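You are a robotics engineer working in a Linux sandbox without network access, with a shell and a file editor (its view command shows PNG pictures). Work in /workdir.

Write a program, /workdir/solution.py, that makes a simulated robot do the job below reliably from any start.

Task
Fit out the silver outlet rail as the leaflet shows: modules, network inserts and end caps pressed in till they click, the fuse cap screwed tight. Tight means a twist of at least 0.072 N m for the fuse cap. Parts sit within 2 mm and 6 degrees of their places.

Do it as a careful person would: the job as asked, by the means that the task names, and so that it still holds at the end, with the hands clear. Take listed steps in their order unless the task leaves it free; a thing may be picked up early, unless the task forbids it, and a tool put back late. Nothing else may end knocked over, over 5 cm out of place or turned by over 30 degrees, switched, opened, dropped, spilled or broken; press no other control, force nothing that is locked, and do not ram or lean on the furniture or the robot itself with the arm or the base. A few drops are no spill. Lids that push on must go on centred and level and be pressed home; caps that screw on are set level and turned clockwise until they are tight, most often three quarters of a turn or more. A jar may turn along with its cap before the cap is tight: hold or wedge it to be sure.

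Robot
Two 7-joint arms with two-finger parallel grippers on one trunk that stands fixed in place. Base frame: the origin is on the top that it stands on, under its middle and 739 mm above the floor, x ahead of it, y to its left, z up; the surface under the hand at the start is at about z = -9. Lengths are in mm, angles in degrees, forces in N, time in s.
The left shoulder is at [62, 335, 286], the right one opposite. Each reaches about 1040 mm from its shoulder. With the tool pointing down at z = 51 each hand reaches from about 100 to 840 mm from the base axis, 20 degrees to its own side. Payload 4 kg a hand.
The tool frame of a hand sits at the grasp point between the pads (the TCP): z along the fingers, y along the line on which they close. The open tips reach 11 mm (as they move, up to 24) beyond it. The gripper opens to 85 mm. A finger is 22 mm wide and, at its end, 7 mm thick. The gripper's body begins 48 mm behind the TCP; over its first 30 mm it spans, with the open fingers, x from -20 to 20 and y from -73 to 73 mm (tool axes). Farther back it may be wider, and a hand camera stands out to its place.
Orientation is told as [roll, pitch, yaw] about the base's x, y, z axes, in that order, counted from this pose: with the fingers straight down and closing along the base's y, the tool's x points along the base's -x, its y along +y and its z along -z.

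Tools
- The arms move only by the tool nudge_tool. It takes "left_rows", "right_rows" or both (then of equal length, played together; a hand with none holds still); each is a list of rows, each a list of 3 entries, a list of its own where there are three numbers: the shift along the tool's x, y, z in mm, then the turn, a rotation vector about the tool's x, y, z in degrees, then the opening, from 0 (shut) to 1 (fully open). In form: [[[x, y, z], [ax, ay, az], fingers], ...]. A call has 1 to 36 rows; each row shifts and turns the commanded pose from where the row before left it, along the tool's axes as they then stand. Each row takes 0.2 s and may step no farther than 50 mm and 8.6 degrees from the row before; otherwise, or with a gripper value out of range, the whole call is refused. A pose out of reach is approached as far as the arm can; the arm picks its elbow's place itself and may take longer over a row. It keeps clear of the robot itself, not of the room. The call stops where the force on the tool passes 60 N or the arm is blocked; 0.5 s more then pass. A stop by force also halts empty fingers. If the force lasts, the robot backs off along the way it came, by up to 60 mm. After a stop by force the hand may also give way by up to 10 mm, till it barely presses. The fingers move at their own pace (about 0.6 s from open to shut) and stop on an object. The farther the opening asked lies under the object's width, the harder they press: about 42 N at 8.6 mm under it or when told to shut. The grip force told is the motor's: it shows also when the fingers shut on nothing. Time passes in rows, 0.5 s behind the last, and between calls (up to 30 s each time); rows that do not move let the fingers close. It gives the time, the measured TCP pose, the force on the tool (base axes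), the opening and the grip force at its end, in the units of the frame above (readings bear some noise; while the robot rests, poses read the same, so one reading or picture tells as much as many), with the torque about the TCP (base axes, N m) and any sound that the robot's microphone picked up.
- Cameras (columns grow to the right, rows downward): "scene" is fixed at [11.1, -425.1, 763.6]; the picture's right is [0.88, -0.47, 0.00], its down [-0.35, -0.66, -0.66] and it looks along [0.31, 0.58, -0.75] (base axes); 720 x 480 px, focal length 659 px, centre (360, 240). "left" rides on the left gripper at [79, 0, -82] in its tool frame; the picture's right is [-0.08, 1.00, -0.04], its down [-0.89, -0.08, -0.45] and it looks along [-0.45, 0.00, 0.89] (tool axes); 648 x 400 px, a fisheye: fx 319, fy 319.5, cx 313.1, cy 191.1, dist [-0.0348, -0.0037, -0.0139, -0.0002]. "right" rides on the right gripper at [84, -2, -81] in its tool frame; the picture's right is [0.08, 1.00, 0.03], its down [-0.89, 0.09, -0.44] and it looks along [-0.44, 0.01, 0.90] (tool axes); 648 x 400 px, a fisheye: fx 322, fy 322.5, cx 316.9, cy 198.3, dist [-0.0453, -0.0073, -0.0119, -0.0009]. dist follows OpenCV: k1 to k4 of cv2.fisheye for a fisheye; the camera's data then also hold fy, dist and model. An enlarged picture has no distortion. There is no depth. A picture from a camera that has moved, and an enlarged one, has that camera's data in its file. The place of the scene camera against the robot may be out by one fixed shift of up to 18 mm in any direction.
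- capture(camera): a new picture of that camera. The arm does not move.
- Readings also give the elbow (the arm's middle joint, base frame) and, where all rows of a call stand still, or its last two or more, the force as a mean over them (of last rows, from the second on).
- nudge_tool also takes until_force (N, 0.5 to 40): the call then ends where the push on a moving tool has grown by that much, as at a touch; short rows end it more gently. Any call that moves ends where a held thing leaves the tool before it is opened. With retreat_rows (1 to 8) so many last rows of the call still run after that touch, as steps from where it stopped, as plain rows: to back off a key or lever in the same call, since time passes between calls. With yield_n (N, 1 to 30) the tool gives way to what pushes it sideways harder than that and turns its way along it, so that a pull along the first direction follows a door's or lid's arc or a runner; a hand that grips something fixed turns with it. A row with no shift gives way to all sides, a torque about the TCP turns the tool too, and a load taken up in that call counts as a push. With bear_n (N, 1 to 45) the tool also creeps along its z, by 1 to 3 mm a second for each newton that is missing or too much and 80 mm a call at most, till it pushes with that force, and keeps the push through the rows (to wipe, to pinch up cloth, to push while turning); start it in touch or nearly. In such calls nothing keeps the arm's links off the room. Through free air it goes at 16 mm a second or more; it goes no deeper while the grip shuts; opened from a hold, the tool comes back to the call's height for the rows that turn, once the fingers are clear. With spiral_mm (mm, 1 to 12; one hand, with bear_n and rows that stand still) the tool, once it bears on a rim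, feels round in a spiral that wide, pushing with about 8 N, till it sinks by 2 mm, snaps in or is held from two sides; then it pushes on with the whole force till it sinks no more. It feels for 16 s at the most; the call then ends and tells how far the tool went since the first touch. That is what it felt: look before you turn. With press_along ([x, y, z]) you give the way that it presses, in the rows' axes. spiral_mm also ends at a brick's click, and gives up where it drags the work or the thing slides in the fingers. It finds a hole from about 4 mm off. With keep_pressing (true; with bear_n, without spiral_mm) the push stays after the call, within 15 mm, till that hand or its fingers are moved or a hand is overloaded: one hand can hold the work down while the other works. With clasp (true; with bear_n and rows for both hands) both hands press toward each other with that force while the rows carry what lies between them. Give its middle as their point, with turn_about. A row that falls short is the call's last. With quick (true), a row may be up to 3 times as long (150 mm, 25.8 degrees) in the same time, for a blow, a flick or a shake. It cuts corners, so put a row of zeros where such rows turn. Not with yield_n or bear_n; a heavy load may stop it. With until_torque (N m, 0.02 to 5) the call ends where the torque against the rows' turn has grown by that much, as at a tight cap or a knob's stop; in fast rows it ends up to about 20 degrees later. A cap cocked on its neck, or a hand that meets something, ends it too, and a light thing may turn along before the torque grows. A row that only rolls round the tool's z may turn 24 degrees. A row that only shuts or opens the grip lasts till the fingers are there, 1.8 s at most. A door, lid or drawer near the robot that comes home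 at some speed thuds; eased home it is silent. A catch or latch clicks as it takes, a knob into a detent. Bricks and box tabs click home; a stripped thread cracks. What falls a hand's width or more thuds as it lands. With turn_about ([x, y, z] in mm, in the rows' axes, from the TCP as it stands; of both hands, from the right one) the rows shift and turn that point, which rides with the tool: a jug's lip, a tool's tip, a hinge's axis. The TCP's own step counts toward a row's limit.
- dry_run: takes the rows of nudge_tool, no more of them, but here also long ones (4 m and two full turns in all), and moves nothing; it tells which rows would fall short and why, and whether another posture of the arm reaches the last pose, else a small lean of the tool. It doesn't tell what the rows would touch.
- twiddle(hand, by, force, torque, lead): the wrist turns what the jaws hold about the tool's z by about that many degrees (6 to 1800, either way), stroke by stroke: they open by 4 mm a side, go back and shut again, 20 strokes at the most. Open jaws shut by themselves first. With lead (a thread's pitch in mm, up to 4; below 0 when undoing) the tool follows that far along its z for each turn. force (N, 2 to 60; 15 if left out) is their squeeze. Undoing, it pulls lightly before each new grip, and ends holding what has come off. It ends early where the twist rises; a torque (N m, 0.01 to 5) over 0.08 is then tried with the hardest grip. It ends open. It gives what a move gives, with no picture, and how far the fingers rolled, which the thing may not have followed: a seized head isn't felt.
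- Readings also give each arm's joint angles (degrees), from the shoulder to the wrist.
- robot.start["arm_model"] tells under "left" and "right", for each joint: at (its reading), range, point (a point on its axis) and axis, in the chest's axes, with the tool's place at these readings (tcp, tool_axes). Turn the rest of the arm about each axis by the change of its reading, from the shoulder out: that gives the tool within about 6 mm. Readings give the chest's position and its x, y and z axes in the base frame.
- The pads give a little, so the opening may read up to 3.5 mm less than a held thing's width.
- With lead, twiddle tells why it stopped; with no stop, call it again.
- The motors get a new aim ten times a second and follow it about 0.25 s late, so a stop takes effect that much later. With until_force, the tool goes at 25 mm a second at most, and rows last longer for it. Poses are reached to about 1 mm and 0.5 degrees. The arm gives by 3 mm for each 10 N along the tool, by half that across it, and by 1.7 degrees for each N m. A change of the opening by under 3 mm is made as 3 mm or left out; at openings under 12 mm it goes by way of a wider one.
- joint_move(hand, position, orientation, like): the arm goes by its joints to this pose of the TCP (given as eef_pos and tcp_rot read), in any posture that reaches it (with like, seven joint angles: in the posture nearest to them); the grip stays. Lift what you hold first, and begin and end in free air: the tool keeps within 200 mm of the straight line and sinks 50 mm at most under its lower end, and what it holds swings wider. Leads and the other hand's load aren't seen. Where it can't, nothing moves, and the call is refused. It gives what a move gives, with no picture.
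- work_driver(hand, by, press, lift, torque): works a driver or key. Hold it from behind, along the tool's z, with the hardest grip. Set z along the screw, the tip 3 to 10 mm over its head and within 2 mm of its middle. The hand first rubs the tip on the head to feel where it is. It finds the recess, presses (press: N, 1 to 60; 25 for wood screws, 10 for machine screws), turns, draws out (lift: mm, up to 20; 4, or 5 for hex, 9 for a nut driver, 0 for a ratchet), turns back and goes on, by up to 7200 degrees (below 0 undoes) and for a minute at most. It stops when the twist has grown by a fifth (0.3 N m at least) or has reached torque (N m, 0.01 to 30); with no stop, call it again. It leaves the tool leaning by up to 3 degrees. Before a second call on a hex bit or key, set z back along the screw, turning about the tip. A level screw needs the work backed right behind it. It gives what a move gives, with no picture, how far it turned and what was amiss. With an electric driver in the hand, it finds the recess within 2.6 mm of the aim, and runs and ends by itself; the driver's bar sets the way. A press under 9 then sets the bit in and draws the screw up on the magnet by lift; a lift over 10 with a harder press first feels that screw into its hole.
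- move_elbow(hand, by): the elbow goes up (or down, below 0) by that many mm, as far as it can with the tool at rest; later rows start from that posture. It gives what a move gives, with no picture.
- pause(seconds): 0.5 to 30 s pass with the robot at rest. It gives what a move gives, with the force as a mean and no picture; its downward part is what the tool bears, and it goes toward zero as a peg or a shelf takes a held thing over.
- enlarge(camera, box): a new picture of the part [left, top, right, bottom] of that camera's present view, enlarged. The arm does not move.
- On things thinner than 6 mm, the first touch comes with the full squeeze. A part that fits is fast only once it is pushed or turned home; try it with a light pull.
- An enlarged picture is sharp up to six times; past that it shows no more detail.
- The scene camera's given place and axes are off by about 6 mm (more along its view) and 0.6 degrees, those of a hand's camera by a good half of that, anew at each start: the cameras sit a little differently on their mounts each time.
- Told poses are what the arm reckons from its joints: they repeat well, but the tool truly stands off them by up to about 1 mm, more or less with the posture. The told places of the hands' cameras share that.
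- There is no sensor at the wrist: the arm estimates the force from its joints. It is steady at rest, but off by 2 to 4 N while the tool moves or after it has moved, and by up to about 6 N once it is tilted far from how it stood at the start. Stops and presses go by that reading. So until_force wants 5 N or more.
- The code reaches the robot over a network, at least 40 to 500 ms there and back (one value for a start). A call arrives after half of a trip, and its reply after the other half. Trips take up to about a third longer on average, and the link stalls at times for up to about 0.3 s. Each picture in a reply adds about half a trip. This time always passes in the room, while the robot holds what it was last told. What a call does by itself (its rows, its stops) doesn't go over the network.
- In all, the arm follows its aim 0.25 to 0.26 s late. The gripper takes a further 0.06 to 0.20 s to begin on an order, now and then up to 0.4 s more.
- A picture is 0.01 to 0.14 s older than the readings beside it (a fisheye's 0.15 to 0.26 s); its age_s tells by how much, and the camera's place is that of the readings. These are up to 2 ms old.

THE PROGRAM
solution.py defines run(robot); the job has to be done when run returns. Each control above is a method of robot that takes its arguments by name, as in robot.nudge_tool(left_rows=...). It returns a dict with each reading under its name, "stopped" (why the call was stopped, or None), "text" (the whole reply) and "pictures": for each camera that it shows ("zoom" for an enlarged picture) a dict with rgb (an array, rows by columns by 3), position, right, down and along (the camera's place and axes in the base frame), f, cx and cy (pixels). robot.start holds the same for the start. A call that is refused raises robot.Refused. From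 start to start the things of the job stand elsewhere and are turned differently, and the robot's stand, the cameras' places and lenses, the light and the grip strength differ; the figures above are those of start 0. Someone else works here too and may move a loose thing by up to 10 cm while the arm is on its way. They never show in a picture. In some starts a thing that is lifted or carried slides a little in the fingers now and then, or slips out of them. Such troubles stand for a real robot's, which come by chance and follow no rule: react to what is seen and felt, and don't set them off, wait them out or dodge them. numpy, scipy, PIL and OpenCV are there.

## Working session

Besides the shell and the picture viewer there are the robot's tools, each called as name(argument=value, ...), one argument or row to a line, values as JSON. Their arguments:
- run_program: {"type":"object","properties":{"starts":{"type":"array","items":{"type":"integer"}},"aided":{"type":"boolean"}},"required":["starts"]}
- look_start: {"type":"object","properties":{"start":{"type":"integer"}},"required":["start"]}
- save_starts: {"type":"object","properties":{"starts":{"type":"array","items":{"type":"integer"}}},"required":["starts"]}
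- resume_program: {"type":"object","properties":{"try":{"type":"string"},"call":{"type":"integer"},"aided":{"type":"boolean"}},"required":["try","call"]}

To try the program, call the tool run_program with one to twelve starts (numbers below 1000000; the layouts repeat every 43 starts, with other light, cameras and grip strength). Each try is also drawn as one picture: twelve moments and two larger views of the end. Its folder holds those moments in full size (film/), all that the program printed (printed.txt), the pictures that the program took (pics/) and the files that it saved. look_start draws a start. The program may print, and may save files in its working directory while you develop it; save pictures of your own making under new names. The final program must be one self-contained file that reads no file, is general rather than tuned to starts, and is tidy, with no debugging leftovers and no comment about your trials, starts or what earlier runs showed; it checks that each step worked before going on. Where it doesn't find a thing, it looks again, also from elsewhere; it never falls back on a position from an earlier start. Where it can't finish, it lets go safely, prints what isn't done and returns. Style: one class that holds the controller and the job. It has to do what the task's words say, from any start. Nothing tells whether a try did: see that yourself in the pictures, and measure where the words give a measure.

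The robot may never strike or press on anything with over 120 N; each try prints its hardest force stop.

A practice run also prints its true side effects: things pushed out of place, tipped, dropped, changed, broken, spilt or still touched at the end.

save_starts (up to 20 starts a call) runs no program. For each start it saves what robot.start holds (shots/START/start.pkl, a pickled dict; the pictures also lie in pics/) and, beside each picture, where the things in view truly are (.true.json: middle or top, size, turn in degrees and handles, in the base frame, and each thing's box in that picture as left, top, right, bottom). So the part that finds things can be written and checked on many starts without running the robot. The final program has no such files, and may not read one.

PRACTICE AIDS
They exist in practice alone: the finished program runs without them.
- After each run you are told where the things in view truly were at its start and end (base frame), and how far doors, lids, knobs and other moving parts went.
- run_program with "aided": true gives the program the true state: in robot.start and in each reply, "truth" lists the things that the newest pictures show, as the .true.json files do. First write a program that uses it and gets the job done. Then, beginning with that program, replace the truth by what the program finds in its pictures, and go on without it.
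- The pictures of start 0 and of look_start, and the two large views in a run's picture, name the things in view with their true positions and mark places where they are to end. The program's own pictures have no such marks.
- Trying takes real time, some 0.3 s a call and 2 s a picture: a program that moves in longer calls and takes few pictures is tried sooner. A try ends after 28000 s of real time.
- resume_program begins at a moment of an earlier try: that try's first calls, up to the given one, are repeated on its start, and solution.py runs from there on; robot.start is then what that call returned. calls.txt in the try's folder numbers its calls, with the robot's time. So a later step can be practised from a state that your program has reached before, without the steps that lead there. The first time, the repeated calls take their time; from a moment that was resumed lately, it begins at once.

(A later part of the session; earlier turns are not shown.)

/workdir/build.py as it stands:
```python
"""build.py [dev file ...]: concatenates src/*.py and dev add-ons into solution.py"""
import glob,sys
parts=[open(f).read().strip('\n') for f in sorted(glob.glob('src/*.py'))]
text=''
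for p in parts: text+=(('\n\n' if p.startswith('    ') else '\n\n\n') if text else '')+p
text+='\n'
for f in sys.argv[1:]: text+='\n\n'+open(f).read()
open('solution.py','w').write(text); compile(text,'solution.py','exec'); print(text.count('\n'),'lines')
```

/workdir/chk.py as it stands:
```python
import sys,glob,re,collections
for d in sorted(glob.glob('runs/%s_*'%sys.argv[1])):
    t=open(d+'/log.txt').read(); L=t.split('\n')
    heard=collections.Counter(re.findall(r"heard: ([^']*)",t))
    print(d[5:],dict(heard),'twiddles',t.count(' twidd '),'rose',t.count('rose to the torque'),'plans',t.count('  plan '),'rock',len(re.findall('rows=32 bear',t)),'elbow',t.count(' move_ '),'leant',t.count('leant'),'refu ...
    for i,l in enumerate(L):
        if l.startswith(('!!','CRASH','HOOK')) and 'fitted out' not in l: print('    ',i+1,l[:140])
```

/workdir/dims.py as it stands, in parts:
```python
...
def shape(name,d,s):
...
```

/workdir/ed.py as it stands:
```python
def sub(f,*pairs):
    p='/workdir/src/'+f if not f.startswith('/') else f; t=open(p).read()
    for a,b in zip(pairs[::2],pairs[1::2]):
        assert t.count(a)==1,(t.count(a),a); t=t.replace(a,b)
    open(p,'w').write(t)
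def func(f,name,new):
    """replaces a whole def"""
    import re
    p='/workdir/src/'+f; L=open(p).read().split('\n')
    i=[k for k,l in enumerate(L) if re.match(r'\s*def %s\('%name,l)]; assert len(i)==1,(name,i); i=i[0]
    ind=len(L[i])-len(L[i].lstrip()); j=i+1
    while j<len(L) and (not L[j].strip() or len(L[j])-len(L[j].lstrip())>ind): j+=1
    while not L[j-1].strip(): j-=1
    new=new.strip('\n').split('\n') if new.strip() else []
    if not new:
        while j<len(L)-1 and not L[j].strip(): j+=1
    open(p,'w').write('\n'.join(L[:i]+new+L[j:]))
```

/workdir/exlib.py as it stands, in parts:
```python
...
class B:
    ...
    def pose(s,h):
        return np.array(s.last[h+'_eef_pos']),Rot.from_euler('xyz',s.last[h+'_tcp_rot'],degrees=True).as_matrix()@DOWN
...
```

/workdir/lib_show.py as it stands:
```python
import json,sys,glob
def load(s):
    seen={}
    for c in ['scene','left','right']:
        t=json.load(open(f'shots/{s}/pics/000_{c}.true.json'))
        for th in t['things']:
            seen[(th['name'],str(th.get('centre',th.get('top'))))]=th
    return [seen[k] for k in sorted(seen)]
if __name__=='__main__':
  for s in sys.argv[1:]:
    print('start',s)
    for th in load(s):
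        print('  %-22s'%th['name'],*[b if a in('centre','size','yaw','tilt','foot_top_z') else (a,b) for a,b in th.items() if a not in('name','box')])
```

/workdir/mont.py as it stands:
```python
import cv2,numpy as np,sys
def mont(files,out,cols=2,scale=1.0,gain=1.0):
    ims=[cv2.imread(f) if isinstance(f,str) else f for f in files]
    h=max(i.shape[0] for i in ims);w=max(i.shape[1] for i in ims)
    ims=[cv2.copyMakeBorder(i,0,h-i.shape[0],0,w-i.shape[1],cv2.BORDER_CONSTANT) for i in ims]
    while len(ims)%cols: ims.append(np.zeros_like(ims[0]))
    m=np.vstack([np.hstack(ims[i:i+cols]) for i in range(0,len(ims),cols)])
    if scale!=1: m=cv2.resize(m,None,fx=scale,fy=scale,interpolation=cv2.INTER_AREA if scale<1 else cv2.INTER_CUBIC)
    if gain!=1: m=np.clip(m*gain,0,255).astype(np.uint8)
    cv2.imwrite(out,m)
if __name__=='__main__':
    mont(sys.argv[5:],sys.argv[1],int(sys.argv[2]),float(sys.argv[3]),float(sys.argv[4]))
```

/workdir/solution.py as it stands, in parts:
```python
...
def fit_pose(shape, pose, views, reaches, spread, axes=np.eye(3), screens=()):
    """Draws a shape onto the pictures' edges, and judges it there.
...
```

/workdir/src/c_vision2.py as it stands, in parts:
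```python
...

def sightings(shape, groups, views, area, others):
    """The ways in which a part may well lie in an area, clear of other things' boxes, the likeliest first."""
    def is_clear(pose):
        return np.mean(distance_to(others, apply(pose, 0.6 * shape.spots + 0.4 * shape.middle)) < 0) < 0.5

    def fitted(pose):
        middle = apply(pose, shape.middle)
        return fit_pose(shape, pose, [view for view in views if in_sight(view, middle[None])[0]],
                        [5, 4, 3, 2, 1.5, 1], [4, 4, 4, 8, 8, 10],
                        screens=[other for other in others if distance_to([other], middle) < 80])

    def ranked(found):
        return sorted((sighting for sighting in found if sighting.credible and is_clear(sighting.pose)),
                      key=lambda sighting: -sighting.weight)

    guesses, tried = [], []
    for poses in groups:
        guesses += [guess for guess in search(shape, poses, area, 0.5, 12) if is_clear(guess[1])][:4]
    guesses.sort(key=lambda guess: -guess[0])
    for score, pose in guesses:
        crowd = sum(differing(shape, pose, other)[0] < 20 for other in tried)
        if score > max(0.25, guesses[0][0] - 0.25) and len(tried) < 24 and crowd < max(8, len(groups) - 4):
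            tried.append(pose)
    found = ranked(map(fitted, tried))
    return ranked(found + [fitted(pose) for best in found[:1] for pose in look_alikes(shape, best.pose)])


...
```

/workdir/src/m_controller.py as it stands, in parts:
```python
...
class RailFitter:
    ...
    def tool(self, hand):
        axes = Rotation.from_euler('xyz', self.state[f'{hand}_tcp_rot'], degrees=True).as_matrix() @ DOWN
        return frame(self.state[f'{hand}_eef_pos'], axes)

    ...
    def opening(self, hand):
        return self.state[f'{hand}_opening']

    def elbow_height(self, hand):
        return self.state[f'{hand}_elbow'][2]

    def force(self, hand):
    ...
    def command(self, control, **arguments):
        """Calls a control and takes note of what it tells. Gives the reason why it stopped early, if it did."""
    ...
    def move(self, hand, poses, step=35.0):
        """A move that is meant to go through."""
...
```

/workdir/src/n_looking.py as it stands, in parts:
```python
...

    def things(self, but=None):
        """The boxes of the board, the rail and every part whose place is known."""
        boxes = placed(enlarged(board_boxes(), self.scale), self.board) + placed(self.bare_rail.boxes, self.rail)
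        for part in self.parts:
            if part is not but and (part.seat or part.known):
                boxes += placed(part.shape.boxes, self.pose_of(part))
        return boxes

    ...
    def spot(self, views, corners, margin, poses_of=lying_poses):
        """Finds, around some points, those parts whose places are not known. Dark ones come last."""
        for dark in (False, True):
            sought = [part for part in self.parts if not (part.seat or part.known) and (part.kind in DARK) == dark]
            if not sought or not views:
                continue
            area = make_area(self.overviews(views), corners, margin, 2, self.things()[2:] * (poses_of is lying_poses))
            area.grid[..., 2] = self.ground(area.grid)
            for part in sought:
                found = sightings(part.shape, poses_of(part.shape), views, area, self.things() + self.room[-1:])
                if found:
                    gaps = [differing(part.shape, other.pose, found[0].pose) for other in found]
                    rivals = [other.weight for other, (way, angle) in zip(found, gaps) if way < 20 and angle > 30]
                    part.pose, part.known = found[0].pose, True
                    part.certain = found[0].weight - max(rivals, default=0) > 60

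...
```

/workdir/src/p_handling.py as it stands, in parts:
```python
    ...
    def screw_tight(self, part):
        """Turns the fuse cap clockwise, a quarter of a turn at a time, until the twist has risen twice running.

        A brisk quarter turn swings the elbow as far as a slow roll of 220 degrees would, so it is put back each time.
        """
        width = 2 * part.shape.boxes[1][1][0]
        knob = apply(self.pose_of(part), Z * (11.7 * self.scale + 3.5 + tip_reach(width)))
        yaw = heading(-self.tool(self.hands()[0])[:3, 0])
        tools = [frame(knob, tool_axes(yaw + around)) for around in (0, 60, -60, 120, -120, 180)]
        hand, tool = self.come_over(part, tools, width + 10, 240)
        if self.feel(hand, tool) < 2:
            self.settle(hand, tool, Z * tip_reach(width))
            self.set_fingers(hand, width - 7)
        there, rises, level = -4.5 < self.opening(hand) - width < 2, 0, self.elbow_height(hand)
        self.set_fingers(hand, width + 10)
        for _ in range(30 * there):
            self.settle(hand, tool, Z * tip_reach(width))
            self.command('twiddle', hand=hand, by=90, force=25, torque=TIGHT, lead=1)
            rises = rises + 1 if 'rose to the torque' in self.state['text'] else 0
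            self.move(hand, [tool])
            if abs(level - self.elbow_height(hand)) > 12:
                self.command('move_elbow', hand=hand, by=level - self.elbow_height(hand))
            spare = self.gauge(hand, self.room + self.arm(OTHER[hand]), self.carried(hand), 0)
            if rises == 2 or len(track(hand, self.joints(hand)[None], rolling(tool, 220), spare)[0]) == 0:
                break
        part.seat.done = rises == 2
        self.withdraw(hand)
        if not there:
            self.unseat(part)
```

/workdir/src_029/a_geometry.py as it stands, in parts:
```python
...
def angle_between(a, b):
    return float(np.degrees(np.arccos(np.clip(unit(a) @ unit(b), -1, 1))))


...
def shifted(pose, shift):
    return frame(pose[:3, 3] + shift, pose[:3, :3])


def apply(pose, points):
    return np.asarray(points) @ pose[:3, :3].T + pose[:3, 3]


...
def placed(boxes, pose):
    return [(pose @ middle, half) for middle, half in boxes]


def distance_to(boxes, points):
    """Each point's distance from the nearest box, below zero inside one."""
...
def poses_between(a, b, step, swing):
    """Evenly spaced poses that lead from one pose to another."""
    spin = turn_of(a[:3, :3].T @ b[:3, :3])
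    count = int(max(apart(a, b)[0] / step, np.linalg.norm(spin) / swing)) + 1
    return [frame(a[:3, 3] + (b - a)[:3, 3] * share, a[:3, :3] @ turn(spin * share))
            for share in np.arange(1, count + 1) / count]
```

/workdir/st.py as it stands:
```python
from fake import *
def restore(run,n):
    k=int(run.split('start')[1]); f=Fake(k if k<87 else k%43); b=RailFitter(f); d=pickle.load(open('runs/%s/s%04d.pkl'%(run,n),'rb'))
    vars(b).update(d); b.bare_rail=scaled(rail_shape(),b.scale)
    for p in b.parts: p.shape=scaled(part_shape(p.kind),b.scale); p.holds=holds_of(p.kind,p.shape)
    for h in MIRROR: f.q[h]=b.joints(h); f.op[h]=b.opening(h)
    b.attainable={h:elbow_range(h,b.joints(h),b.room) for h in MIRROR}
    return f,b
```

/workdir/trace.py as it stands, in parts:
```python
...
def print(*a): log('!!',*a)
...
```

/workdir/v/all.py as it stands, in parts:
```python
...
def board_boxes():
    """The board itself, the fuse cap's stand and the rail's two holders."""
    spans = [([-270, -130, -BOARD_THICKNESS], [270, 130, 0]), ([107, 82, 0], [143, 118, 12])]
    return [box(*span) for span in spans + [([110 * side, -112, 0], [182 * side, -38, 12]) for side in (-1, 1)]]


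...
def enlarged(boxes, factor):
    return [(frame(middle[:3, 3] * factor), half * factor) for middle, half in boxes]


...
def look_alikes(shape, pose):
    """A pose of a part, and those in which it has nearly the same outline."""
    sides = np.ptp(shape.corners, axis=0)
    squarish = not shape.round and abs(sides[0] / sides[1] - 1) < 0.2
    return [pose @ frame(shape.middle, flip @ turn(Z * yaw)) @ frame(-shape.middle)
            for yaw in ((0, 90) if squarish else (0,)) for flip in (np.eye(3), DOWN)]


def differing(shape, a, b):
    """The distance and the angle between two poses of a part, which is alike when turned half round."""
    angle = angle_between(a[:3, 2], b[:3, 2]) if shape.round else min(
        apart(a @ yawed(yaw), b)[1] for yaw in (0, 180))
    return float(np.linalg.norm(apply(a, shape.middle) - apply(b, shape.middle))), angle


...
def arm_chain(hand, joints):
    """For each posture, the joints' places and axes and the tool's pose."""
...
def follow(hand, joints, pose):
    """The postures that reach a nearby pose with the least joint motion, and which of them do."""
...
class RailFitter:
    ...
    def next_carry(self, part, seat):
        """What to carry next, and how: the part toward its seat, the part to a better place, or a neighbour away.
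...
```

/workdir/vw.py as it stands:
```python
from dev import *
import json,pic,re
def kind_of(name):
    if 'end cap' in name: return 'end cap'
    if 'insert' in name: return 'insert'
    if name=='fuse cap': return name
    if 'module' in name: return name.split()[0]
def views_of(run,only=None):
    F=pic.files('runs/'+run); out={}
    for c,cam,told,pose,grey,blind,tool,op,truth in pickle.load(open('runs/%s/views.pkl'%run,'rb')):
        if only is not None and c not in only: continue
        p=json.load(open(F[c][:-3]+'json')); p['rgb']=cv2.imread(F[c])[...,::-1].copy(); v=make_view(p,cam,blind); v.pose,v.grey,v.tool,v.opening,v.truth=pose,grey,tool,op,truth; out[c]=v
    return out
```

```bash
cd /workdir && cp -r src src_039 && python - <<'E'
from ed import *
sub('n_looking.py','''    def things(self, but=None):
        """The boxes of the board, the rail and every part whose place is known."""
        boxes = placed(enlarged(board_boxes(), self.scale), self.board) + placed(self.bare_rail.boxes, self.rail)
''','''    def things(self, but=None, hollow=0.0):
        """The boxes of the board, of the rail less the hollow at its top, and of every part whose place is known."""
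        boxes = placed(enlarged(board_boxes(), self.scale), self.board)
        boxes += placed(self.bare_rail.boxes, shifted(self.rail, -Z * hollow))
''','''                found = sightings(part.shape, poses_of(part.shape), views, area, self.things() + self.room[-1:])
''','''                screens, solids = (self.things(hollow=depth) + self.room[-1:] for depth in (0, 10 * self.scale))
                found = sightings(part.shape, poses_of(part.shape), views, area, screens, solids)
''')
sub('c_vision2.py','''def sightings(shape, groups, views, area, others):
    """The ways in which a part may well lie in an area, clear of other things' boxes, the likeliest first."""''','''def sightings(shape, groups, views, area, screens, solids):
    """The ways in which a part may well lie in an area, clear of solid boxes, the likeliest first."""''',
'distance_to(others, apply(pose, 0.6','distance_to(solids, apply(pose, 0.6','screens=[other for other in others if distance_to([other], middle) < 80])','screens=[screen for screen in screens if distance_to([screen], middle) < 80])')
sub('p_handling.py','''        A brisk quarter turn swings the elbow as far as a slow roll of 220 degrees would, so it is put back each time.
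''','''        A brisk quarter turn may lift the elbow as far as a slow roll of 220 degrees would, so there is room for that.
''','''        there, rises, level = -4.5 < self.opening(hand) - width < 2, 0, self.elbow_height(hand)
''','''        there, rises, level = -4.5 < self.opening(hand) - width < 2, 0, self.elbow_height(hand, tool)
''','''            self.move(hand, [tool])
            if abs(level - self.elbow_height(hand)) > 12:
                self.command('move_elbow', hand=hand, by=level - self.elbow_height(hand))
''','''            if self.elbow_height(hand, tool) > level + 12:
                self.command('move_elbow', hand=hand, by=level - self.elbow_height(hand, tool))
            self.move(hand, [tool])
''')
sub('m_controller.py','''    def elbow_height(self, hand):
        return self.state[f'{hand}_elbow'][2]
''','''    def elbow_height(self, hand, pose):
        """How high the elbow will be once the tool has gone straight to a pose."""
        joints = self.joints(hand)[None]
        for step in poses_between(self.tool(hand), pose, 30, 8):
            joints, _ = follow(hand, joints, step)
        return float(arm_chain(hand, joints)[0][0, 3, 2])
''')
E
python build.py; cat > t_tum2.py <<'E'
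from st import *
from vw import views_of
run='039_start229'
A=views_of(run,range(220,470))
for n,ks in ((220,(222,224)),(247,(249,253)),(270,(272,281)),(313,(315,317)),(328,(332,334)),(341,(343,345)),(360,(364,368)),(384,(386,390)),(405,(431,439))):
    f,b=restore(run,n); p=[p for p in b.parts if p.kind=='yellow'][0]; p.known=False
    aim=apply(p.pose,p.shape.middle)*[1,1,0]+b.board[2,3]*Z
    b.spot([A[k] for k in ks],[aim],170,tumbled_poses); print(n,p.known,p.certain,apply(p.pose,p.shape.middle),differing(p.shape,p.pose,pickle.load(open('/tmp/T.pkl','rb'))))
    if n==220:
        q,pl=b.next_carry(p,[s for s in b.seats if s.kind=='yellow'][0]); print(pl.hand,pl.cost,pl.hold.width,pl.seat is None,angle_between(pl.end[:3,2],Z))
E
python t_tum2.py 2>&1 | tail -12; grep -n "def poses_between" -A8 src/a_geometry.py
```

```text
2062 lines
220 True True [ 199.99 -269.3    39.86] (7.932423511143892, 90.399869934997)
left 2.651198213127062 33.53462838749144 True 78.39403748063253
247 True True [ 201.79 -272.31   33.32] (0.6545195717621435, 0.9790626968318997)
270 False True [ 189.02 -219.41   92.11] (80.57960351152461, 161.9618252882722)
313 True True [ 201.28 -271.47   32.86] (1.0052740445866954, 0.42112454669601157)
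328 True True [ 199.73 -268.06   38.77] (7.660682716157375, 7.515433320415449)
341 True True [ 201.1  -266.97   36.94] (6.9101989286231, 12.703211785754647)
360 True True [ 200.9  -267.77   36.59] (6.08045444937643, 10.859675116922558)
384 True True [ 202.63 -271.94   34.1 ] (1.8228707959248567, 1.3514119209072921)
405 True True [ 202.01 -271.84   33.99] (1.4698433432333502, 1.0725173010071876)
142:def poses_between(a, b, step, swing):
143-    """Evenly spaced poses that lead from one pose to another."""
144-    spin = turn_of(a[:3, :3].T @ b[:3, :3])
145-    count = int(max(apart(a, b)[0] / step, np.linalg.norm(spin) / swing)) + 1
146-    return [frame(a[:3, 3] + (b - a)[:3, 3] * share, a[:3, :3] @ turn(spin * share))
147-            for share in np.arange(1, count + 1) / count]
148-
```

```bash
cd /workdir && cat > t_tum2.py <<'E'
from st import *
from vw import views_of
import solution as S
run='039_start229'
A=views_of(run,range(220,470)); T=pickle.load(open('/tmp/T.pkl','rb'))
_s=S.sightings
def s(shape,groups,views,area,screens,solids):
    o=_s(shape,groups,views,area,screens,solids)
    t=fit_pose(shape,T,views,[2,1.5,1],[4,4,4,8,8,10],screens=screens)
    print('  true %.2f/%.2f/%d'%(t.edges,t.colours,t.weight),*['%.2f/%.2f/%d(%.0f,%.0f)'%(j.edges,j.colours,j.weight,*differing(shape,j.pose,T)) for j in o[:5]]); return o
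S.sightings=s
for n,ks in ((220,(222,224)),(220,(232,239)),(247,(257,263)),(270,(272,281)),(270,(290,292)),(328,(332,334)),(341,(343,345)),(341,(350,352)),(360,(364,368))):
    f,b=restore(run,n); p=[p for p in b.parts if p.kind=='yellow'][0]; p.known=False
    aim=apply(p.pose,p.shape.middle)*[1,1,0]+b.board[2,3]*Z
    b.spot([A[k] for k in ks],[aim],170,tumbled_poses); print(n,ks,p.known,p.certain)
E
python t_tum2.py 2>&1 | tail -22
```

```text
220 (222, 224) True True
220 (232, 239) True True
247 (257, 263) True True
270 (272, 281) False True
270 (290, 292) True True
328 (332, 334) True True
341 (343, 345) True True
341 (350, 352) False True
360 (364, 368) True True
```

```bash
cd /workdir && head -12 dev.py; sed -i 's/^import solution as S//; s/_s=S.sightings/G=RailFitter.spot.__globals__; _s=G["sightings"]/; s/^S.sightings=s/G["sightings"]=s/' t_tum2.py; python t_tum2.py 2>&1 | tail -22
```

```text
import os
os.environ['OMP_NUM_THREADS']=os.environ['OPENBLAS_NUM_THREADS']='1'
import glob,pickle,time,sys
_t='\n\n'.join(open(_f).read() for _f in sorted(glob.glob('/workdir/src/*.py'))); open('/workdir/v/all.py','w').write(_t); exec(compile(_t,'/workdir/v/all.py','exec')); cv2.setNumThreads(1)
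from mont import mont
import lib_show
def start(n): return pickle.load(open(f'/workdir/shots/{n}/start.pkl','rb'))
def true_board(T):
    bd=[t for t in T if 'board' in t['name']][0]; s=bd['size'][0]/540
    return frame([*bd['centre'][:2],bd['foot_top_z'][0]+6*s],turn(Z*bd['yaw'])),s
np.set_printoptions(precision=2,suppress=True,linewidth=170)
def draw(sh,pose,v,im=None,col=(0,255,0),r=20):
  true 0.86/0.99/303 0.45/0.91/96(8,90) 0.45/0.91/96(8,90) 0.49/0.53/2(32,25)
220 (222, 224) True True
  true 0.87/0.99/325 0.87/0.99/325(0,0) 0.87/0.99/325(0,0) 0.53/0.81/116(14,23)
220 (232, 239) True True
  true 0.87/0.99/314 0.54/0.83/156(7,111) 0.49/0.81/110(8,112)
247 (257, 263) True True
  true 0.80/0.99/277
270 (272, 281) False True
  true 0.80/0.99/208 0.79/0.94/206(5,2) 0.74/0.93/190(7,5) 0.82/0.99/170(3,1) 0.64/0.93/110(9,15) 0.63/0.99/109(8,14)
270 (290, 292) True True
  true 0.89/0.99/310 0.74/0.96/250(8,8) 0.74/0.96/249(8,8) 0.70/0.93/226(9,14) 0.64/0.81/195(8,17) 0.58/0.79/160(16,18)
328 (332, 334) True True
  true 0.77/0.99/265 0.75/0.93/238(7,13) 0.74/0.93/237(7,13) 0.72/0.93/222(7,13) 0.61/0.85/169(7,15) 0.51/0.71/124(19,73)
341 (343, 345) True True
  true 0.84/0.99/327
341 (350, 352) False True
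  true 0.89/0.99/325 0.68/0.93/203(6,11) 0.67/0.93/202(6,12) 0.56/0.92/140(7,12) 0.50/0.71/118(18,71) 0.51/0.65/55(27,25)
360 (364, 368) True True
```

```bash
cd /workdir && python - <<'E'
from ed import *
sub('c_vision2.py','''    found = ranked(map(fitted, tried))
    return ranked(found + [fitted(pose) for best in found[:1] for pose in look_alikes(shape, best.pose)])
''','''    found = [fitted(pose) for pose in tried]
    for _ in range(2):
        perched = [sighting for sighting in sorted(found, key=lambda sighting: -sighting.weight)[:3]
                   if apply(sighting.pose, shape.middle)[2] > area.grid[..., 2].max() + 25]
        found += [fitted(shifted(pose, -Z * drop)) for sighting in perched
                  for pose in look_alikes(shape, sighting.pose) for drop in (7, 15)]
    return ranked(found + [fitted(pose) for best in ranked(found)[:1] for pose in look_alikes(shape, best.pose)])
''')
E
time python t_tum2.py 2>&1 | tail -22
```

```text
  true 0.86/0.99/303 0.45/0.91/96(8,90) 0.45/0.91/96(8,90) 0.45/0.86/82(7,86) 0.45/0.86/82(7,86) 0.49/0.53/2(32,25)
220 (222, 224) True False
  true 0.87/0.99/325 0.87/0.99/325(0,0) 0.87/0.99/325(0,0) 0.70/0.99/230(3,1) 0.70/0.99/230(3,1) 0.55/0.89/154(10,39)
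220 (232, 239) True True
  true 0.87/0.99/314 0.87/0.99/314(1,0) 0.87/0.99/314(1,0) 0.68/0.99/213(3,1) 0.51/0.85/138(7,109) 0.51/0.85/137(7,108)
247 (257, 263) True True
  true 0.80/0.99/277
270 (272, 281) False True
  true 0.80/0.99/208 0.79/0.94/206(5,2) 0.74/0.93/190(7,5) 0.82/0.99/170(3,1) 0.64/0.93/110(9,15) 0.63/0.99/109(8,14)
270 (290, 292) True True
  true 0.89/0.99/310 0.89/0.99/322(1,1) 0.88/0.99/315(2,1) 0.89/0.99/311(1,0) 0.80/0.99/280(2,4) 0.76/0.99/264(4,9)
328 (332, 334) True True
  true 0.77/0.99/265 0.90/0.99/324(2,1) 0.90/0.99/324(2,1) 0.89/0.99/323(2,1) 0.89/0.99/323(2,1) 0.89/0.99/323(2,1)
341 (343, 345) True True
  true 0.84/0.99/327 0.73/0.99/265(2,1) 0.73/0.99/265(2,1) 0.72/0.99/264(2,1) 0.72/0.99/263(2,1) 0.72/0.99/263(2,1)
341 (350, 352) True True
  true 0.89/0.99/325 0.90/0.99/326(1,1) 0.89/0.99/325(1,1) 0.89/0.99/325(1,1) 0.80/0.99/275(1,1) 0.80/0.99/275(1,1)
360 (364, 368) True True
real	1m14.865s
user	1m14.470s
sys	0m0.192s
```

```bash
cd /workdir && grep -l CRASH runs/*/log.txt; grep -h -A12 CRASH runs/*/log.txt | grep -E "Error" | cut -c1-200; python build.py trace.py
```

```text
runs/027_start55/log.txt
runs/029_start104/log.txt
ValueError: operands could not be broadcast together with shapes (98,98) (98,97) (98,98) 
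2153 lines
```

run_program(
  starts=[230,231,232,233,234,235,236,265],
)

```text
start 230: the program ran to its end; ended at 1081 s after 484 calls; force stops 0; side effects: none; picture: runs/042_start230/film.png
truly, at the start (base frame, mm): black switch module middle [366.0, -170.0, 10.0], turned -76.0 degrees; grey fuse module middle [214.0, 139.0, 13.0], turned 27.0 degrees; white mains module middle [419.0, -98.0, 13.0], turned 32.0 degrees; white mains module middle [334.0, -115.0, 13.0], turned 36.0 degrees; red backup module middle [232.0, 76.0, 13.0], turned 101.0 degrees; green charger module middle [289.0, 175.0, 13.0], turned -49.0 degrees; yellow video module middle [295.0, -61.0, 13.0], turned -155.0 degrees; teal data module middle [389.0, 4.0, 13.0], turned 90.0 degrees; fuse cap middle [519.0, -123.0, 4.0], turned 157.0 degrees; network insert middle [409.0, -238.0, 7.0], turned 77.0 degrees; blue end cap middle [311.0, 99.0, 16.0], turned 13.0 degrees; network insert middle [384.0, -335.0, 4.0], turned -61.0 degrees; blue end cap middle [487.0, -207.0, 5.0], turned 122.0 degrees; teal t-shirt middle [502.0, -465.0, 32.0], its own corners (two of the hem, then the upper outer ends) [[642.0, -433.0, -8.0], [512.0, -481.0, -8.0], [537.0, -355.0, -7.0], [602.0, -497.0, -8.0]], the middle of its top edge [378.0, -528.0, 0.0], 13% lying open; outlet rail leaflet middle [544.0, 73.0, 123.0], turned -58.0 degrees
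truly, at the end (base frame, mm): black switch module middle [177.0, -20.0, 26.0], turned -59.0 degrees; grey fuse module middle [191.0, -45.0, 24.0], turned -59.0 degrees; white mains module middle [232.0, -115.0, 24.0], turned 121.0 degrees; white mains module middle [210.0, -77.0, 24.0], turned 120.0 degrees; red backup module middle [254.0, -152.0, 24.0], turned 121.0 degrees; green charger module middle [273.0, -184.0, 24.0], turned -59.0 degrees; yellow video module middle [288.0, -209.0, 24.0], turned 121.0 degrees; teal data module middle [306.0, -240.0, 24.0], turned 121.0 degrees; fuse cap middle [191.0, -45.0, 44.0], turned 146.0 degrees; network insert middle [297.0, -246.0, 40.0], turned 121.0 degrees; blue end cap middle [163.0, 2.0, 20.0], turned -60.0 degrees; network insert middle [316.0, -235.0, 40.0], turned -59.0 degrees; blue end cap middle [323.0, -269.0, 20.0], turned -59.0 degrees; teal t-shirt middle [502.0, -465.0, 32.0], its own corners (two of the hem, then the upper outer ends) [[642.0, -433.0, -8.0], [512.0, -481.0, -8.0], [537.0, -355.0, -7.0], [602.0, -497.0, -8.0]], the middle of its top edge [378.0, -528.0, 0.0], 13% lying open

start 231: the program ran to its end; ended at 2084 s after 984 calls; force stops 0; side effects: none; picture: runs/042_start231/film.png
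truly, at the start (base frame, mm): black switch module middle [289.0, -57.0, 16.0], turned 110.0 degrees; grey fuse module middle [278.0, -201.0, 15.0], turned -64.0 degrees; white mains module middle [263.0, 108.0, 15.0], turned 103.0 degrees; white mains module middle [277.0, -130.0, 15.0], turned 91.0 degrees; red backup module middle [350.0, -149.0, 15.0], turned -95.0 degrees; green charger module middle [302.0, 15.0, 15.0], turned 105.0 degrees; yellow video module middle [293.0, 177.0, 13.0], turned 154.0 degrees; teal data module middle [411.0, -38.0, 12.0], turned 84.0 degrees; fuse cap middle [418.0, -339.0, 12.0], turned 119.0 degrees; network insert middle [421.0, -225.0, 3.0], turned 26.0 degrees; blue end cap middle [363.0, 113.0, 8.0], turned -65.0 degrees; network insert middle [242.0, -359.0, 6.0], turned -122.0 degrees; blue end cap middle [352.0, -287.0, 8.0], turned 119.0 degrees; outlet rail leaflet middle [565.0, -127.0, 125.0], turned -85.0 degrees; teal t-shirt middle [294.0, -519.0, 34.0], its own corners (two of the hem, then the upper outer ends) [[434.0, -547.0, -6.0], [296.0, -537.0, -6.0], [370.0, -433.0, -5.0], [372.0, -589.0, -6.0]], the middle of its top edge [154.0, -525.0, 2.0], 13% lying open; outlet kit board middle [267.0, -103.0, 1.0], turned -84.0 degrees
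truly, at the end (base frame, mm): black switch module middle [179.0, 1.0, 28.0], turned 97.0 degrees; grey fuse module middle [182.0, -28.0, 26.0], turned -83.0 degrees; white mains module middle [192.0, -109.0, 26.0], turned 97.0 degrees; white mains module middle [187.0, -65.0, 26.0], turned 97.0 degrees; red backup module middle [198.0, -152.0, 26.0], turned -83.0 degrees; green charger module middle [203.0, -189.0, 26.0], turned 97.0 degrees; yellow video module middle [206.0, -218.0, 26.0], turned 97.0 degrees; teal data module middle [211.0, -254.0, 26.0], turned 97.0 degrees; fuse cap middle [182.0, -28.0, 46.0], turned 37.0 degrees; network insert middle [222.0, -253.0, 42.0], turned 97.0 degrees; blue end cap middle [176.0, 27.0, 23.0], turned 97.0 degrees; network insert middle [199.0, -256.0, 42.0], turned 97.0 degrees; blue end cap middle [215.0, -288.0, 23.0], turned -83.0 degrees; teal t-shirt middle [294.0, -519.0, 34.0], its own corners (two of the hem, then the upper outer ends) [[434.0, -547.0, -6.0], [296.0, -537.0, -6.0], [370.0, -433.0, -5.0], [372.0, -589.0, -6.0]], the middle of its top edge [154.0, -525.0, 2.0], 13% lying open

start 232: the program ran to its end; ended at 981 s after 480 calls; force stops 0; side effects: none; picture: runs/042_start232/film.png
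truly, at the start (base frame, mm): black switch module middle [326.0, -48.0, 19.0], turned 100.0 degrees; grey fuse module middle [390.0, 229.0, 18.0], turned -94.0 degrees; white mains module middle [392.0, 112.0, 18.0], turned 166.0 degrees; white mains module middle [442.0, 44.0, 16.0], turned 101.0 degrees; red backup module middle [322.0, 305.0, 18.0], turned -120.0 degrees; green charger module middle [321.0, 105.0, 18.0], turned -160.0 degrees; yellow video module middle [306.0, 172.0, 18.0], turned -100.0 degrees; teal data module middle [302.0, 30.0, 18.0], turned 12.0 degrees; fuse cap middle [420.0, -172.0, 15.0], turned 124.0 degrees; network insert middle [368.0, -82.0, 12.0], turned 52.0 degrees; blue end cap middle [276.0, 241.0, 11.0], turned -1.0 degrees; network insert middle [316.0, -178.0, 9.0], turned -7.0 degrees; blue end cap middle [457.0, -107.0, 11.0], turned -15.0 degrees; outlet rail leaflet middle [561.0, 196.0, 129.0], turned -80.0 degrees; outlet kit board middle [304.0, 64.0, 5.0], turned -80.0 degrees; outlet rail middle [234.0, 51.0, 18.0], turned -80.0 degrees
truly, at the end (base frame, mm): black switch module middle [212.0, 179.0, 31.0], turned 100.0 degrees; grey fuse module middle [216.0, 151.0, 29.0], turned -80.0 degrees; white mains module middle [222.0, 116.0, 29.0], turned 100.0 degrees; white mains module middle [230.0, 74.0, 29.0], turned 100.0 degrees; red backup module middle [237.0, 32.0, 29.0], turned -80.0 degrees; green charger module middle [244.0, -3.0, 29.0], turned -80.0 degrees; yellow video module middle [249.0, -30.0, 29.0], turned -80.0 degrees; teal data module middle [255.0, -65.0, 29.0], turned 100.0 degrees; fuse cap middle [216.0, 151.0, 48.0], turned 12.0 degrees; network insert middle [244.0, -67.0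, 44.0], turned 100.0 degrees; blue end cap middle [207.0, 203.0, 25.0], turned -80.0 degrees; network insert middle [265.0, -63.0, 44.0], turned 100.0 degrees; blue end cap middle [260.0, -97.0, 25.0], turned -80.0 degrees; teal t-shirt middle [358.0, -349.0, 38.0], its own corners (two of the hem, then the upper outer ends) [[500.0, -368.0, -2.0], [361.0, -367.0, -2.0], [429.0, -258.0, -1.0], [441.0, -414.0, -3.0]], the middle of its top edge [219.0, -365.0, 6.0], 13% lying open; clear dome middle [276.0, 999.0, 36.0], turned -80.0 degrees; plant cutting middle [193.0, 984.0, 43.0], turned 130.0 degrees

start 233: the program ran to its end; ended at 1163 s after 514 calls; force stops 0; side effects: none; picture: runs/042_start233/film.png
truly, at the start (base frame, mm): black switch module middle [373.0, -11.0, 17.0], turned 167.0 degrees; grey fuse module middle [498.0, 210.0, 16.0], turned 72.0 degrees; white mains module middle [436.0, 39.0, 19.0], turned 174.0 degrees; white mains module middle [335.0, 74.0, 19.0], turned -122.0 degrees; red backup module middle [358.0, 272.0, 19.0], turned 10.0 degrees; green charger module middle [357.0, 131.0, 19.0], turned -80.0 degrees; yellow video module middle [372.0, 206.0, 19.0], turned -155.0 degrees; teal data module middle [495.0, 126.0, 13.0], turned 179.0 degrees; fuse cap middle [330.0, 10.0, 16.0], turned 33.0 degrees; network insert middle [310.0, -101.0, 11.0], turned 106.0 degrees; blue end cap middle [517.0, 357.0, 7.0], turned -143.0 degrees; network insert middle [420.0, -186.0, 5.0], turned -43.0 degrees; blue end cap middle [192.0, -167.0, 7.0], turned -97.0 degrees; outlet rail leaflet middle [624.0, 61.0, 131.0], turned -99.0 degrees; teal t-shirt middle [266.0, -309.0, 39.0], its own corners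 (two of the hem, then the upper outer ends) [[395.0, -371.0, 0.0], [263.0, -328.0, -1.0], [362.0, -245.0, 1.0], [325.0, -397.0, -1.0]], the middle of its top edge [129.0, -282.0, 7.0], 13% lying open; outlet kit board middle [341.0, 100.0, 6.0], turned -98.0 degrees
truly, at the end (base frame, mm): black switch module middle [291.0, 233.0, 32.0], turned -98.0 degrees; grey fuse module middle [286.0, 205.0, 30.0], turned 82.0 degrees; white mains module middle [276.0, 129.0, 30.0], turned -98.0 degrees; white mains module middle [282.0, 171.0, 30.0], turned -98.0 degrees; red backup module middle [270.0, 88.0, 30.0], turned 82.0 degrees; green charger module middle [266.0, 53.0, 30.0], turned -98.0 degrees; yellow video module middle [262.0, 25.0, 30.0], turned -98.0 degrees; teal data module middle [257.0, -9.0, 30.0], turned 81.0 degrees; fuse cap middle [286.0, 205.0, 49.0], turned -162.0 degrees; network insert middle [246.0, -8.0, 45.0], turned 82.0 degrees; blue end cap middle [294.0, 257.0, 26.0], turned 82.0 degrees; network insert middle [267.0, -11.0, 45.0], turned 81.0 degrees; blue end cap middle [252.0, -41.0, 26.0], turned 82.0 degrees; teal t-shirt middle [267.0, -309.0, 39.0], its own corners (two of the hem, then the upper outer ends) [[395.0, -371.0, 0.0], [263.0, -328.0, -1.0], [361.0, -245.0, 1.0], [325.0, -397.0, -1.0]], the middle of its top edge [129.0, -282.0, 7.0], 13% lying open

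start 234: the program ran to its end; ended at 1173 s after 508 calls; force stops 0; side effects: none; picture: runs/042_start234/film.png
truly, at the start (base frame, mm): black switch module middle [344.0, -86.0, 19.0], turned -93.0 degrees; grey fuse module middle [451.0, -32.0, 17.0], turned 109.0 degrees; white mains module middle [384.0, 97.0, 17.0], turned -19.0 degrees; white mains module middle [421.0, -204.0, 17.0], turned -82.0 degrees; red backup module middle [310.0, -182.0, 17.0], turned -91.0 degrees; green charger module middle [341.0, -245.0, 17.0], turned -76.0 degrees; yellow video module middle [378.0, 5.0, 17.0], turned -94.0 degrees; teal data module middle [453.0, -130.0, 17.0], turned 40.0 degrees; fuse cap middle [414.0, -286.0, 16.0], turned -95.0 degrees; network insert middle [329.0, -308.0, 11.0], turned -141.0 degrees; blue end cap middle [478.0, 40.0, 9.0], turned -5.0 degrees; network insert middle [270.0, -402.0, 8.0], turned -145.0 degrees; blue end cap middle [371.0, -328.0, 10.0], turned 159.0 degrees; outlet kit board middle [322.0, -149.0, 3.0], turned -95.0 degrees; outlet rail middle [245.0, -142.0, 18.0], turned -95.0 degrees; outlet rail leaflet middle [615.0, -174.0, 127.0], turned -95.0 degrees
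truly, at the end (base frame, mm): black switch module middle [257.0, -6.0, 31.0], turned -95.0 degrees; grey fuse module middle [254.0, -37.0, 30.0], turned 85.0 degrees; white mains module middle [247.0, -122.0, 30.0], turned -95.0 degrees; white mains module middle [251.0, -76.0, 30.0], turned -95.0 degrees; red backup module middle [243.0, -168.0, 30.0], turned -95.0 degrees; green charger module middle [240.0, -207.0, 30.0], turned -95.0 degrees; yellow video module middle [237.0, -238.0, 30.0], turned -95.0 degrees; teal data module middle [233.0, -277.0, 30.0], turned 85.0 degrees; fuse cap middle [254.0, -37.0, 50.0], turned 7.0 degrees; network insert middle [222.0, -276.0, 47.0], turned -95.0 degrees; blue end cap middle [259.0, 22.0, 26.0], turned -95.0 degrees; network insert middle [245.0, -278.0, 47.0], turned -95.0 degrees; blue end cap middle [230.0, -312.0, 26.0], turned 85.0 degrees; teal t-shirt middle [267.0, -562.0, 35.0], its own corners (two of the hem, then the upper outer ends) [[399.0, -617.0, -4.0], [265.0, -580.0, -5.0], [359.0, -492.0, -3.0], [330.0, -646.0, -5.0]], the middle of its top edge [129.0, -541.0, 3.0], 13% lying open

start 235: the program ran to its end; ended at 1091 s after 526 calls; force stops 0; side effects: none; picture: runs/042_start235/film.png
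truly, at the start (base frame, mm): black switch module middle [267.0, 112.0, 22.0], turned 11.0 degrees; grey fuse module middle [398.0, 199.0, 18.0], turned 139.0 degrees; white mains module middle [260.0, 220.0, 20.0], turned 175.0 degrees; white mains module middle [369.0, 16.0, 20.0], turned 67.0 degrees; red backup module middle [290.0, 16.0, 20.0], turned -102.0 degrees; green charger module middle [318.0, -39.0, 20.0], turned 113.0 degrees; yellow video module middle [338.0, 191.0, 20.0], turned -21.0 degrees; teal data module middle [369.0, 105.0, 20.0], turned -59.0 degrees; fuse cap middle [392.0, -109.0, 17.0], turned 154.0 degrees; network insert middle [324.0, -91.0, 15.0], turned 7.0 degrees; blue end cap middle [384.0, 329.0, 12.0], turned 8.0 degrees; network insert middle [313.0, -219.0, 6.0], turned 1.0 degrees; blue end cap middle [359.0, -158.0, 13.0], turned -64.0 degrees; outlet rail leaflet middle [570.0, 102.0, 131.0], turned -81.0 degrees; teal t-shirt middle [315.0, -361.0, 40.0], its own corners (two of the hem, then the upper outer ends) [[456.0, -386.0, 0.0], [317.0, -379.0, 0.0], [390.0, -273.0, 1.0], [395.0, -430.0, 0.0]], the middle of its top edge [175.0, -371.0, 8.0], 13% lying open; outlet kit board middle [279.0, 54.0, 7.0], turned -82.0 degrees
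truly, at the end (base frame, mm): black switch module middle [190.0, 175.0, 35.0], turned 98.0 degrees; grey fuse module middle [194.0, 146.0, 32.0], turned 98.0 degrees; white mains module middle [199.0, 110.0, 32.0], turned 97.0 degrees; white mains module middle [205.0, 67.0, 32.0], turned 97.0 degrees; red backup module middle [210.0, 24.0, 33.0], turned -82.0 degrees; green charger module middle [215.0, -12.0, 32.0], turned 98.0 degrees; yellow video module middle [219.0, -41.0, 32.0], turned -82.0 degrees; teal data module middle [224.0, -77.0, 32.0], turned -83.0 degrees; fuse cap middle [194.0, 146.0, 51.0], turned -16.0 degrees; network insert middle [213.0, -78.0, 48.0], turned 97.0 degrees; blue end cap middle [187.0, 200.0, 28.0], turned -82.0 degrees; network insert middle [235.0, -76.0, 48.0], turned -82.0 degrees; blue end cap middle [228.0, -110.0, 28.0], turned 97.0 degrees; clear dome middle [294.0, 989.0, 38.0], turned -82.0 degrees; teal t-shirt middle [315.0, -361.0, 40.0], its own corners (two of the hem, then the upper outer ends) [[456.0, -386.0, 0.0], [317.0, -379.0, 0.0], [390.0, -273.0, 1.0], [395.0, -430.0, 0.0]], the middle of its top edge [175.0, -371.0, 8.0], 13% lying open; plant cutting middle [210.0, 978.0, 45.0], turned 128.0 degrees

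start 236: the program ran to its end; ended at 1079 s after 548 calls; force stops 0; side effects: none; picture: runs/042_start236/film.png
truly, at the start (base frame, mm): black switch module middle [457.0, -93.0, 9.0], turned 19.0 degrees; grey fuse module middle [454.0, 311.0, 9.0], turned -161.0 degrees; white mains module middle [333.0, 303.0, 13.0], turned -113.0 degrees; white mains module middle [403.0, -23.0, 15.0], turned -154.0 degrees; red backup module middle [309.0, -16.0, 15.0], turned -30.0 degrees; green charger module middle [326.0, 144.0, 15.0], turned -121.0 degrees; yellow video module middle [365.0, 78.0, 15.0], turned -166.0 degrees; teal data module middle [422.0, 160.0, 15.0], turned 23.0 degrees; fuse cap middle [395.0, -194.0, 12.0], turned 108.0 degrees; network insert middle [419.0, -148.0, 6.0], turned 96.0 degrees; blue end cap middle [430.0, 232.0, 6.0], turned 3.0 degrees; network insert middle [334.0, -256.0, 0.0], turned -16.0 degrees; blue end cap middle [303.0, -154.0, 8.0], turned 7.0 degrees; teal t-shirt middle [309.0, -391.0, 34.0], its own corners (two of the hem, then the upper outer ends) [[447.0, -427.0, -6.0], [310.0, -410.0, -6.0], [390.0, -310.0, -5.0], [383.0, -466.0, -6.0]], the middle of its top edge [169.0, -390.0, 2.0], 13% lying open; outlet kit board middle [305.0, 25.0, 2.0], turned -87.0 degrees; outlet rail leaflet middle [600.0, 36.0, 125.0], turned -87.0 degrees
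truly, at the end (base frame, mm): black switch module middle [226.0, 153.0, 28.0], turned -87.0 degrees; grey fuse module middle [227.0, 124.0, 27.0], turned 93.0 degrees; white mains module middle [231.0, 43.0, 27.0], turned 93.0 degrees; white mains module middle [229.0, 87.0, 27.0], turned -87.0 degrees; red backup module middle [234.0, -1.0, 27.0], turned -87.0 degrees; green charger module middle [236.0, -37.0, 27.0], turned -87.0 degrees; yellow video module middle [237.0, -67.0, 27.0], turned -87.0 degrees; teal data module middle [239.0, -104.0, 27.0], turned 93.0 degrees; fuse cap middle [227.0, 124.0, 46.0], turned -86.0 degrees; network insert middle [250.0, -103.0, 43.0], turned 93.0 degrees; blue end cap middle [224.0, 180.0, 23.0], turned 93.0 degrees; network insert middle [228.0, -104.0, 43.0], turned 93.0 degrees; blue end cap middle [241.0, -137.0, 23.0], turned 93.0 degrees; teal t-shirt middle [309.0, -391.0, 34.0], its own corners (two of the hem, then the upper outer ends) [[447.0, -427.0, -6.0], [310.0, -410.0, -6.0], [390.0, -310.0, -4.0], [383.0, -466.0, -6.0]], the middle of its top edge [169.0, -390.0, 2.0], 13% lying open; clear dome middle [394.0, 956.0, 32.0], turned -87.0 degrees; plant cutting middle [310.0, 952.0, 39.0], turned 123.0 degrees

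start 265: the program ran to its end; ended at 1132 s after 490 calls; force stops 0; side effects: none; picture: runs/042_start265/film.png
truly, at the start (base frame, mm): black switch module middle [380.0, -103.0, 18.0], turned -149.0 degrees; grey fuse module middle [302.0, 254.0, 21.0], turned -118.0 degrees; white mains module middle [390.0, 63.0, 21.0], turned 51.0 degrees; white mains module middle [417.0, -25.0, 21.0], turned -113.0 degrees; red backup module middle [270.0, 170.0, 21.0], turned 163.0 degrees; green charger module middle [291.0, 34.0, 21.0], turned -91.0 degrees; yellow video module middle [349.0, 139.0, 21.0], turned -180.0 degrees; teal data module middle [324.0, -54.0, 21.0], turned -125.0 degrees; fuse cap middle [442.0, -115.0, 19.0], turned -147.0 degrees; network insert middle [382.0, -155.0, 11.0], turned -174.0 degrees; blue end cap middle [402.0, 243.0, 11.0], turned 14.0 degrees; network insert middle [362.0, -280.0, 11.0], turned -114.0 degrees; blue end cap middle [454.0, -173.0, 13.0], turned 114.0 degrees; outlet rail leaflet middle [595.0, 57.0, 130.0], turned -76.0 degrees; teal t-shirt middle [393.0, -423.0, 38.0], its own corners (two of the hem, then the upper outer ends) [[535.0, -432.0, -1.0], [397.0, -441.0, -1.0], [457.0, -327.0, 0.0], [479.0, -482.0, -2.0]], the middle of its top edge [255.0, -448.0, 6.0], 13% lying open; outlet kit board middle [310.0, -14.0, 7.0], turned -76.0 degrees
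truly, at the end (base frame, mm): black switch module middle [201.0, 102.0, 35.0], turned -76.0 degrees; grey fuse module middle [208.0, 72.0, 33.0], turned -76.0 degrees; white mains module middle [218.0, 34.0, 33.0], turned 104.0 degrees; white mains module middle [229.0, -11.0, 33.0], turned -76.0 degrees; red backup module middle [240.0, -56.0, 33.0], turned 104.0 degrees; green charger module middle [250.0, -94.0, 33.0], turned -76.0 degrees; yellow video module middle [258.0, -124.0, 33.0], turned 104.0 degrees; teal data module middle [267.0, -162.0, 33.0], turned -76.0 degrees; fuse cap middle [208.0, 72.0, 53.0], turned -28.0 degrees; network insert middle [279.0, -159.0, 50.0], turned 104.0 degrees; blue end cap middle [194.0, 129.0, 29.0], turned -76.0 degrees; network insert middle [255.0, -165.0, 50.0], turned -76.0 degrees; blue end cap middle [276.0, -196.0, 29.0], turned -76.0 degrees; teal t-shirt middle [393.0, -423.0, 38.0], its own corners (two of the hem, then the upper outer ends) [[535.0, -432.0, -1.0], [397.0, -441.0, -1.0], [457.0, -327.0, 0.0], [479.0, -482.0, -2.0]], the middle of its top edge [255.0, -448.0, 6.0], 13% lying open; clear dome middle [220.0, 917.0, 36.0], turned -76.0 degrees; clear dome middle [202.0, 990.0, 36.0], turned -76.0 degrees
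```

```bash
cd /workdir && python chk.py 042 2>/dev/null; grep -h -A8 CRASH runs/027_start55/log.txt runs/029_start104/log.txt | cut -c1-160 | tail -24
```

```text
042_start230 {'snap': 12} twiddles 12 rose 2 plans 20 rock 1 elbow 10 leant 0 refused 0 fuse steps 4
     198 !! red: it is not where it was
042_start231 {'snap': 12} twiddles 15 rose 2 plans 17 rock 54 elbow 15 leant 0 refused 0 fuse steps 2
042_start232 {'snap': 12} twiddles 12 rose 2 plans 17 rock 0 elbow 9 leant 0 refused 0 fuse steps 2
042_start233 {'snap': 12} twiddles 15 rose 2 plans 18 rock 1 elbow 0 leant 0 refused 0 fuse steps 2
     346 !! insert: it slipped out of the fingers
042_start234 {'snap': 12} twiddles 12 rose 2 plans 20 rock 0 elbow 0 leant 0 refused 0 fuse steps 4
     255 !! fuse cap: it is not where it was
     266 !! fuse cap: it is not where it was
042_start235 {'snap': 12} twiddles 13 rose 2 plans 19 rock 0 elbow 11 leant 0 refused 0 fuse steps 2
     437 !! end cap: it slipped out of the fingers
     470 !! end cap: it is not where it was
042_start236 {'snap': 12} twiddles 12 rose 2 plans 24 rock 0 elbow 12 leant 0 refused 0 fuse steps 2
     82 !! black: the right arm does not get there
     448 !! insert: it slipped out of the fingers
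     556 !! end cap: it is not where it was
042_start265 {'snap': 12} twiddles 12 rose 2 plans 17 rock 2 elbow 10 leant 0 refused 0 fuse steps 2
CRASH Traceback (most recent call last):
  File "solution.py", line 1902, in run
    try: RailFitter(Spy(robot)).fit_out()
         ~~~~~~~~~~~~~~~~~~~~~~~~~~~~~~^^
  File "solution.py", line 1809, in fit_out
    self.advance(seat)
    ~~~~~~~~~~~~^^^^^^
  File "solution.py", line 1867, in play
    try: b=before(self,*a) if before else None
--
CRASH Traceback (most recent call last):
  File "solution.py", line 1817, in line_up
    self.find_rail(hand)
    ~~~~~~~~~~~~~~^^^^^^
  File "solution.py", line 1582, in find_rail
    found = search(self.fitted_rail(), poses, area, 0.3, 4, 130)
  File "solution.py", line 684, in search
    score = mean_map(apply(pose, shape.points[edges]), directions[edges], detail)
  File "solution.py", line 677, in mean_map
```

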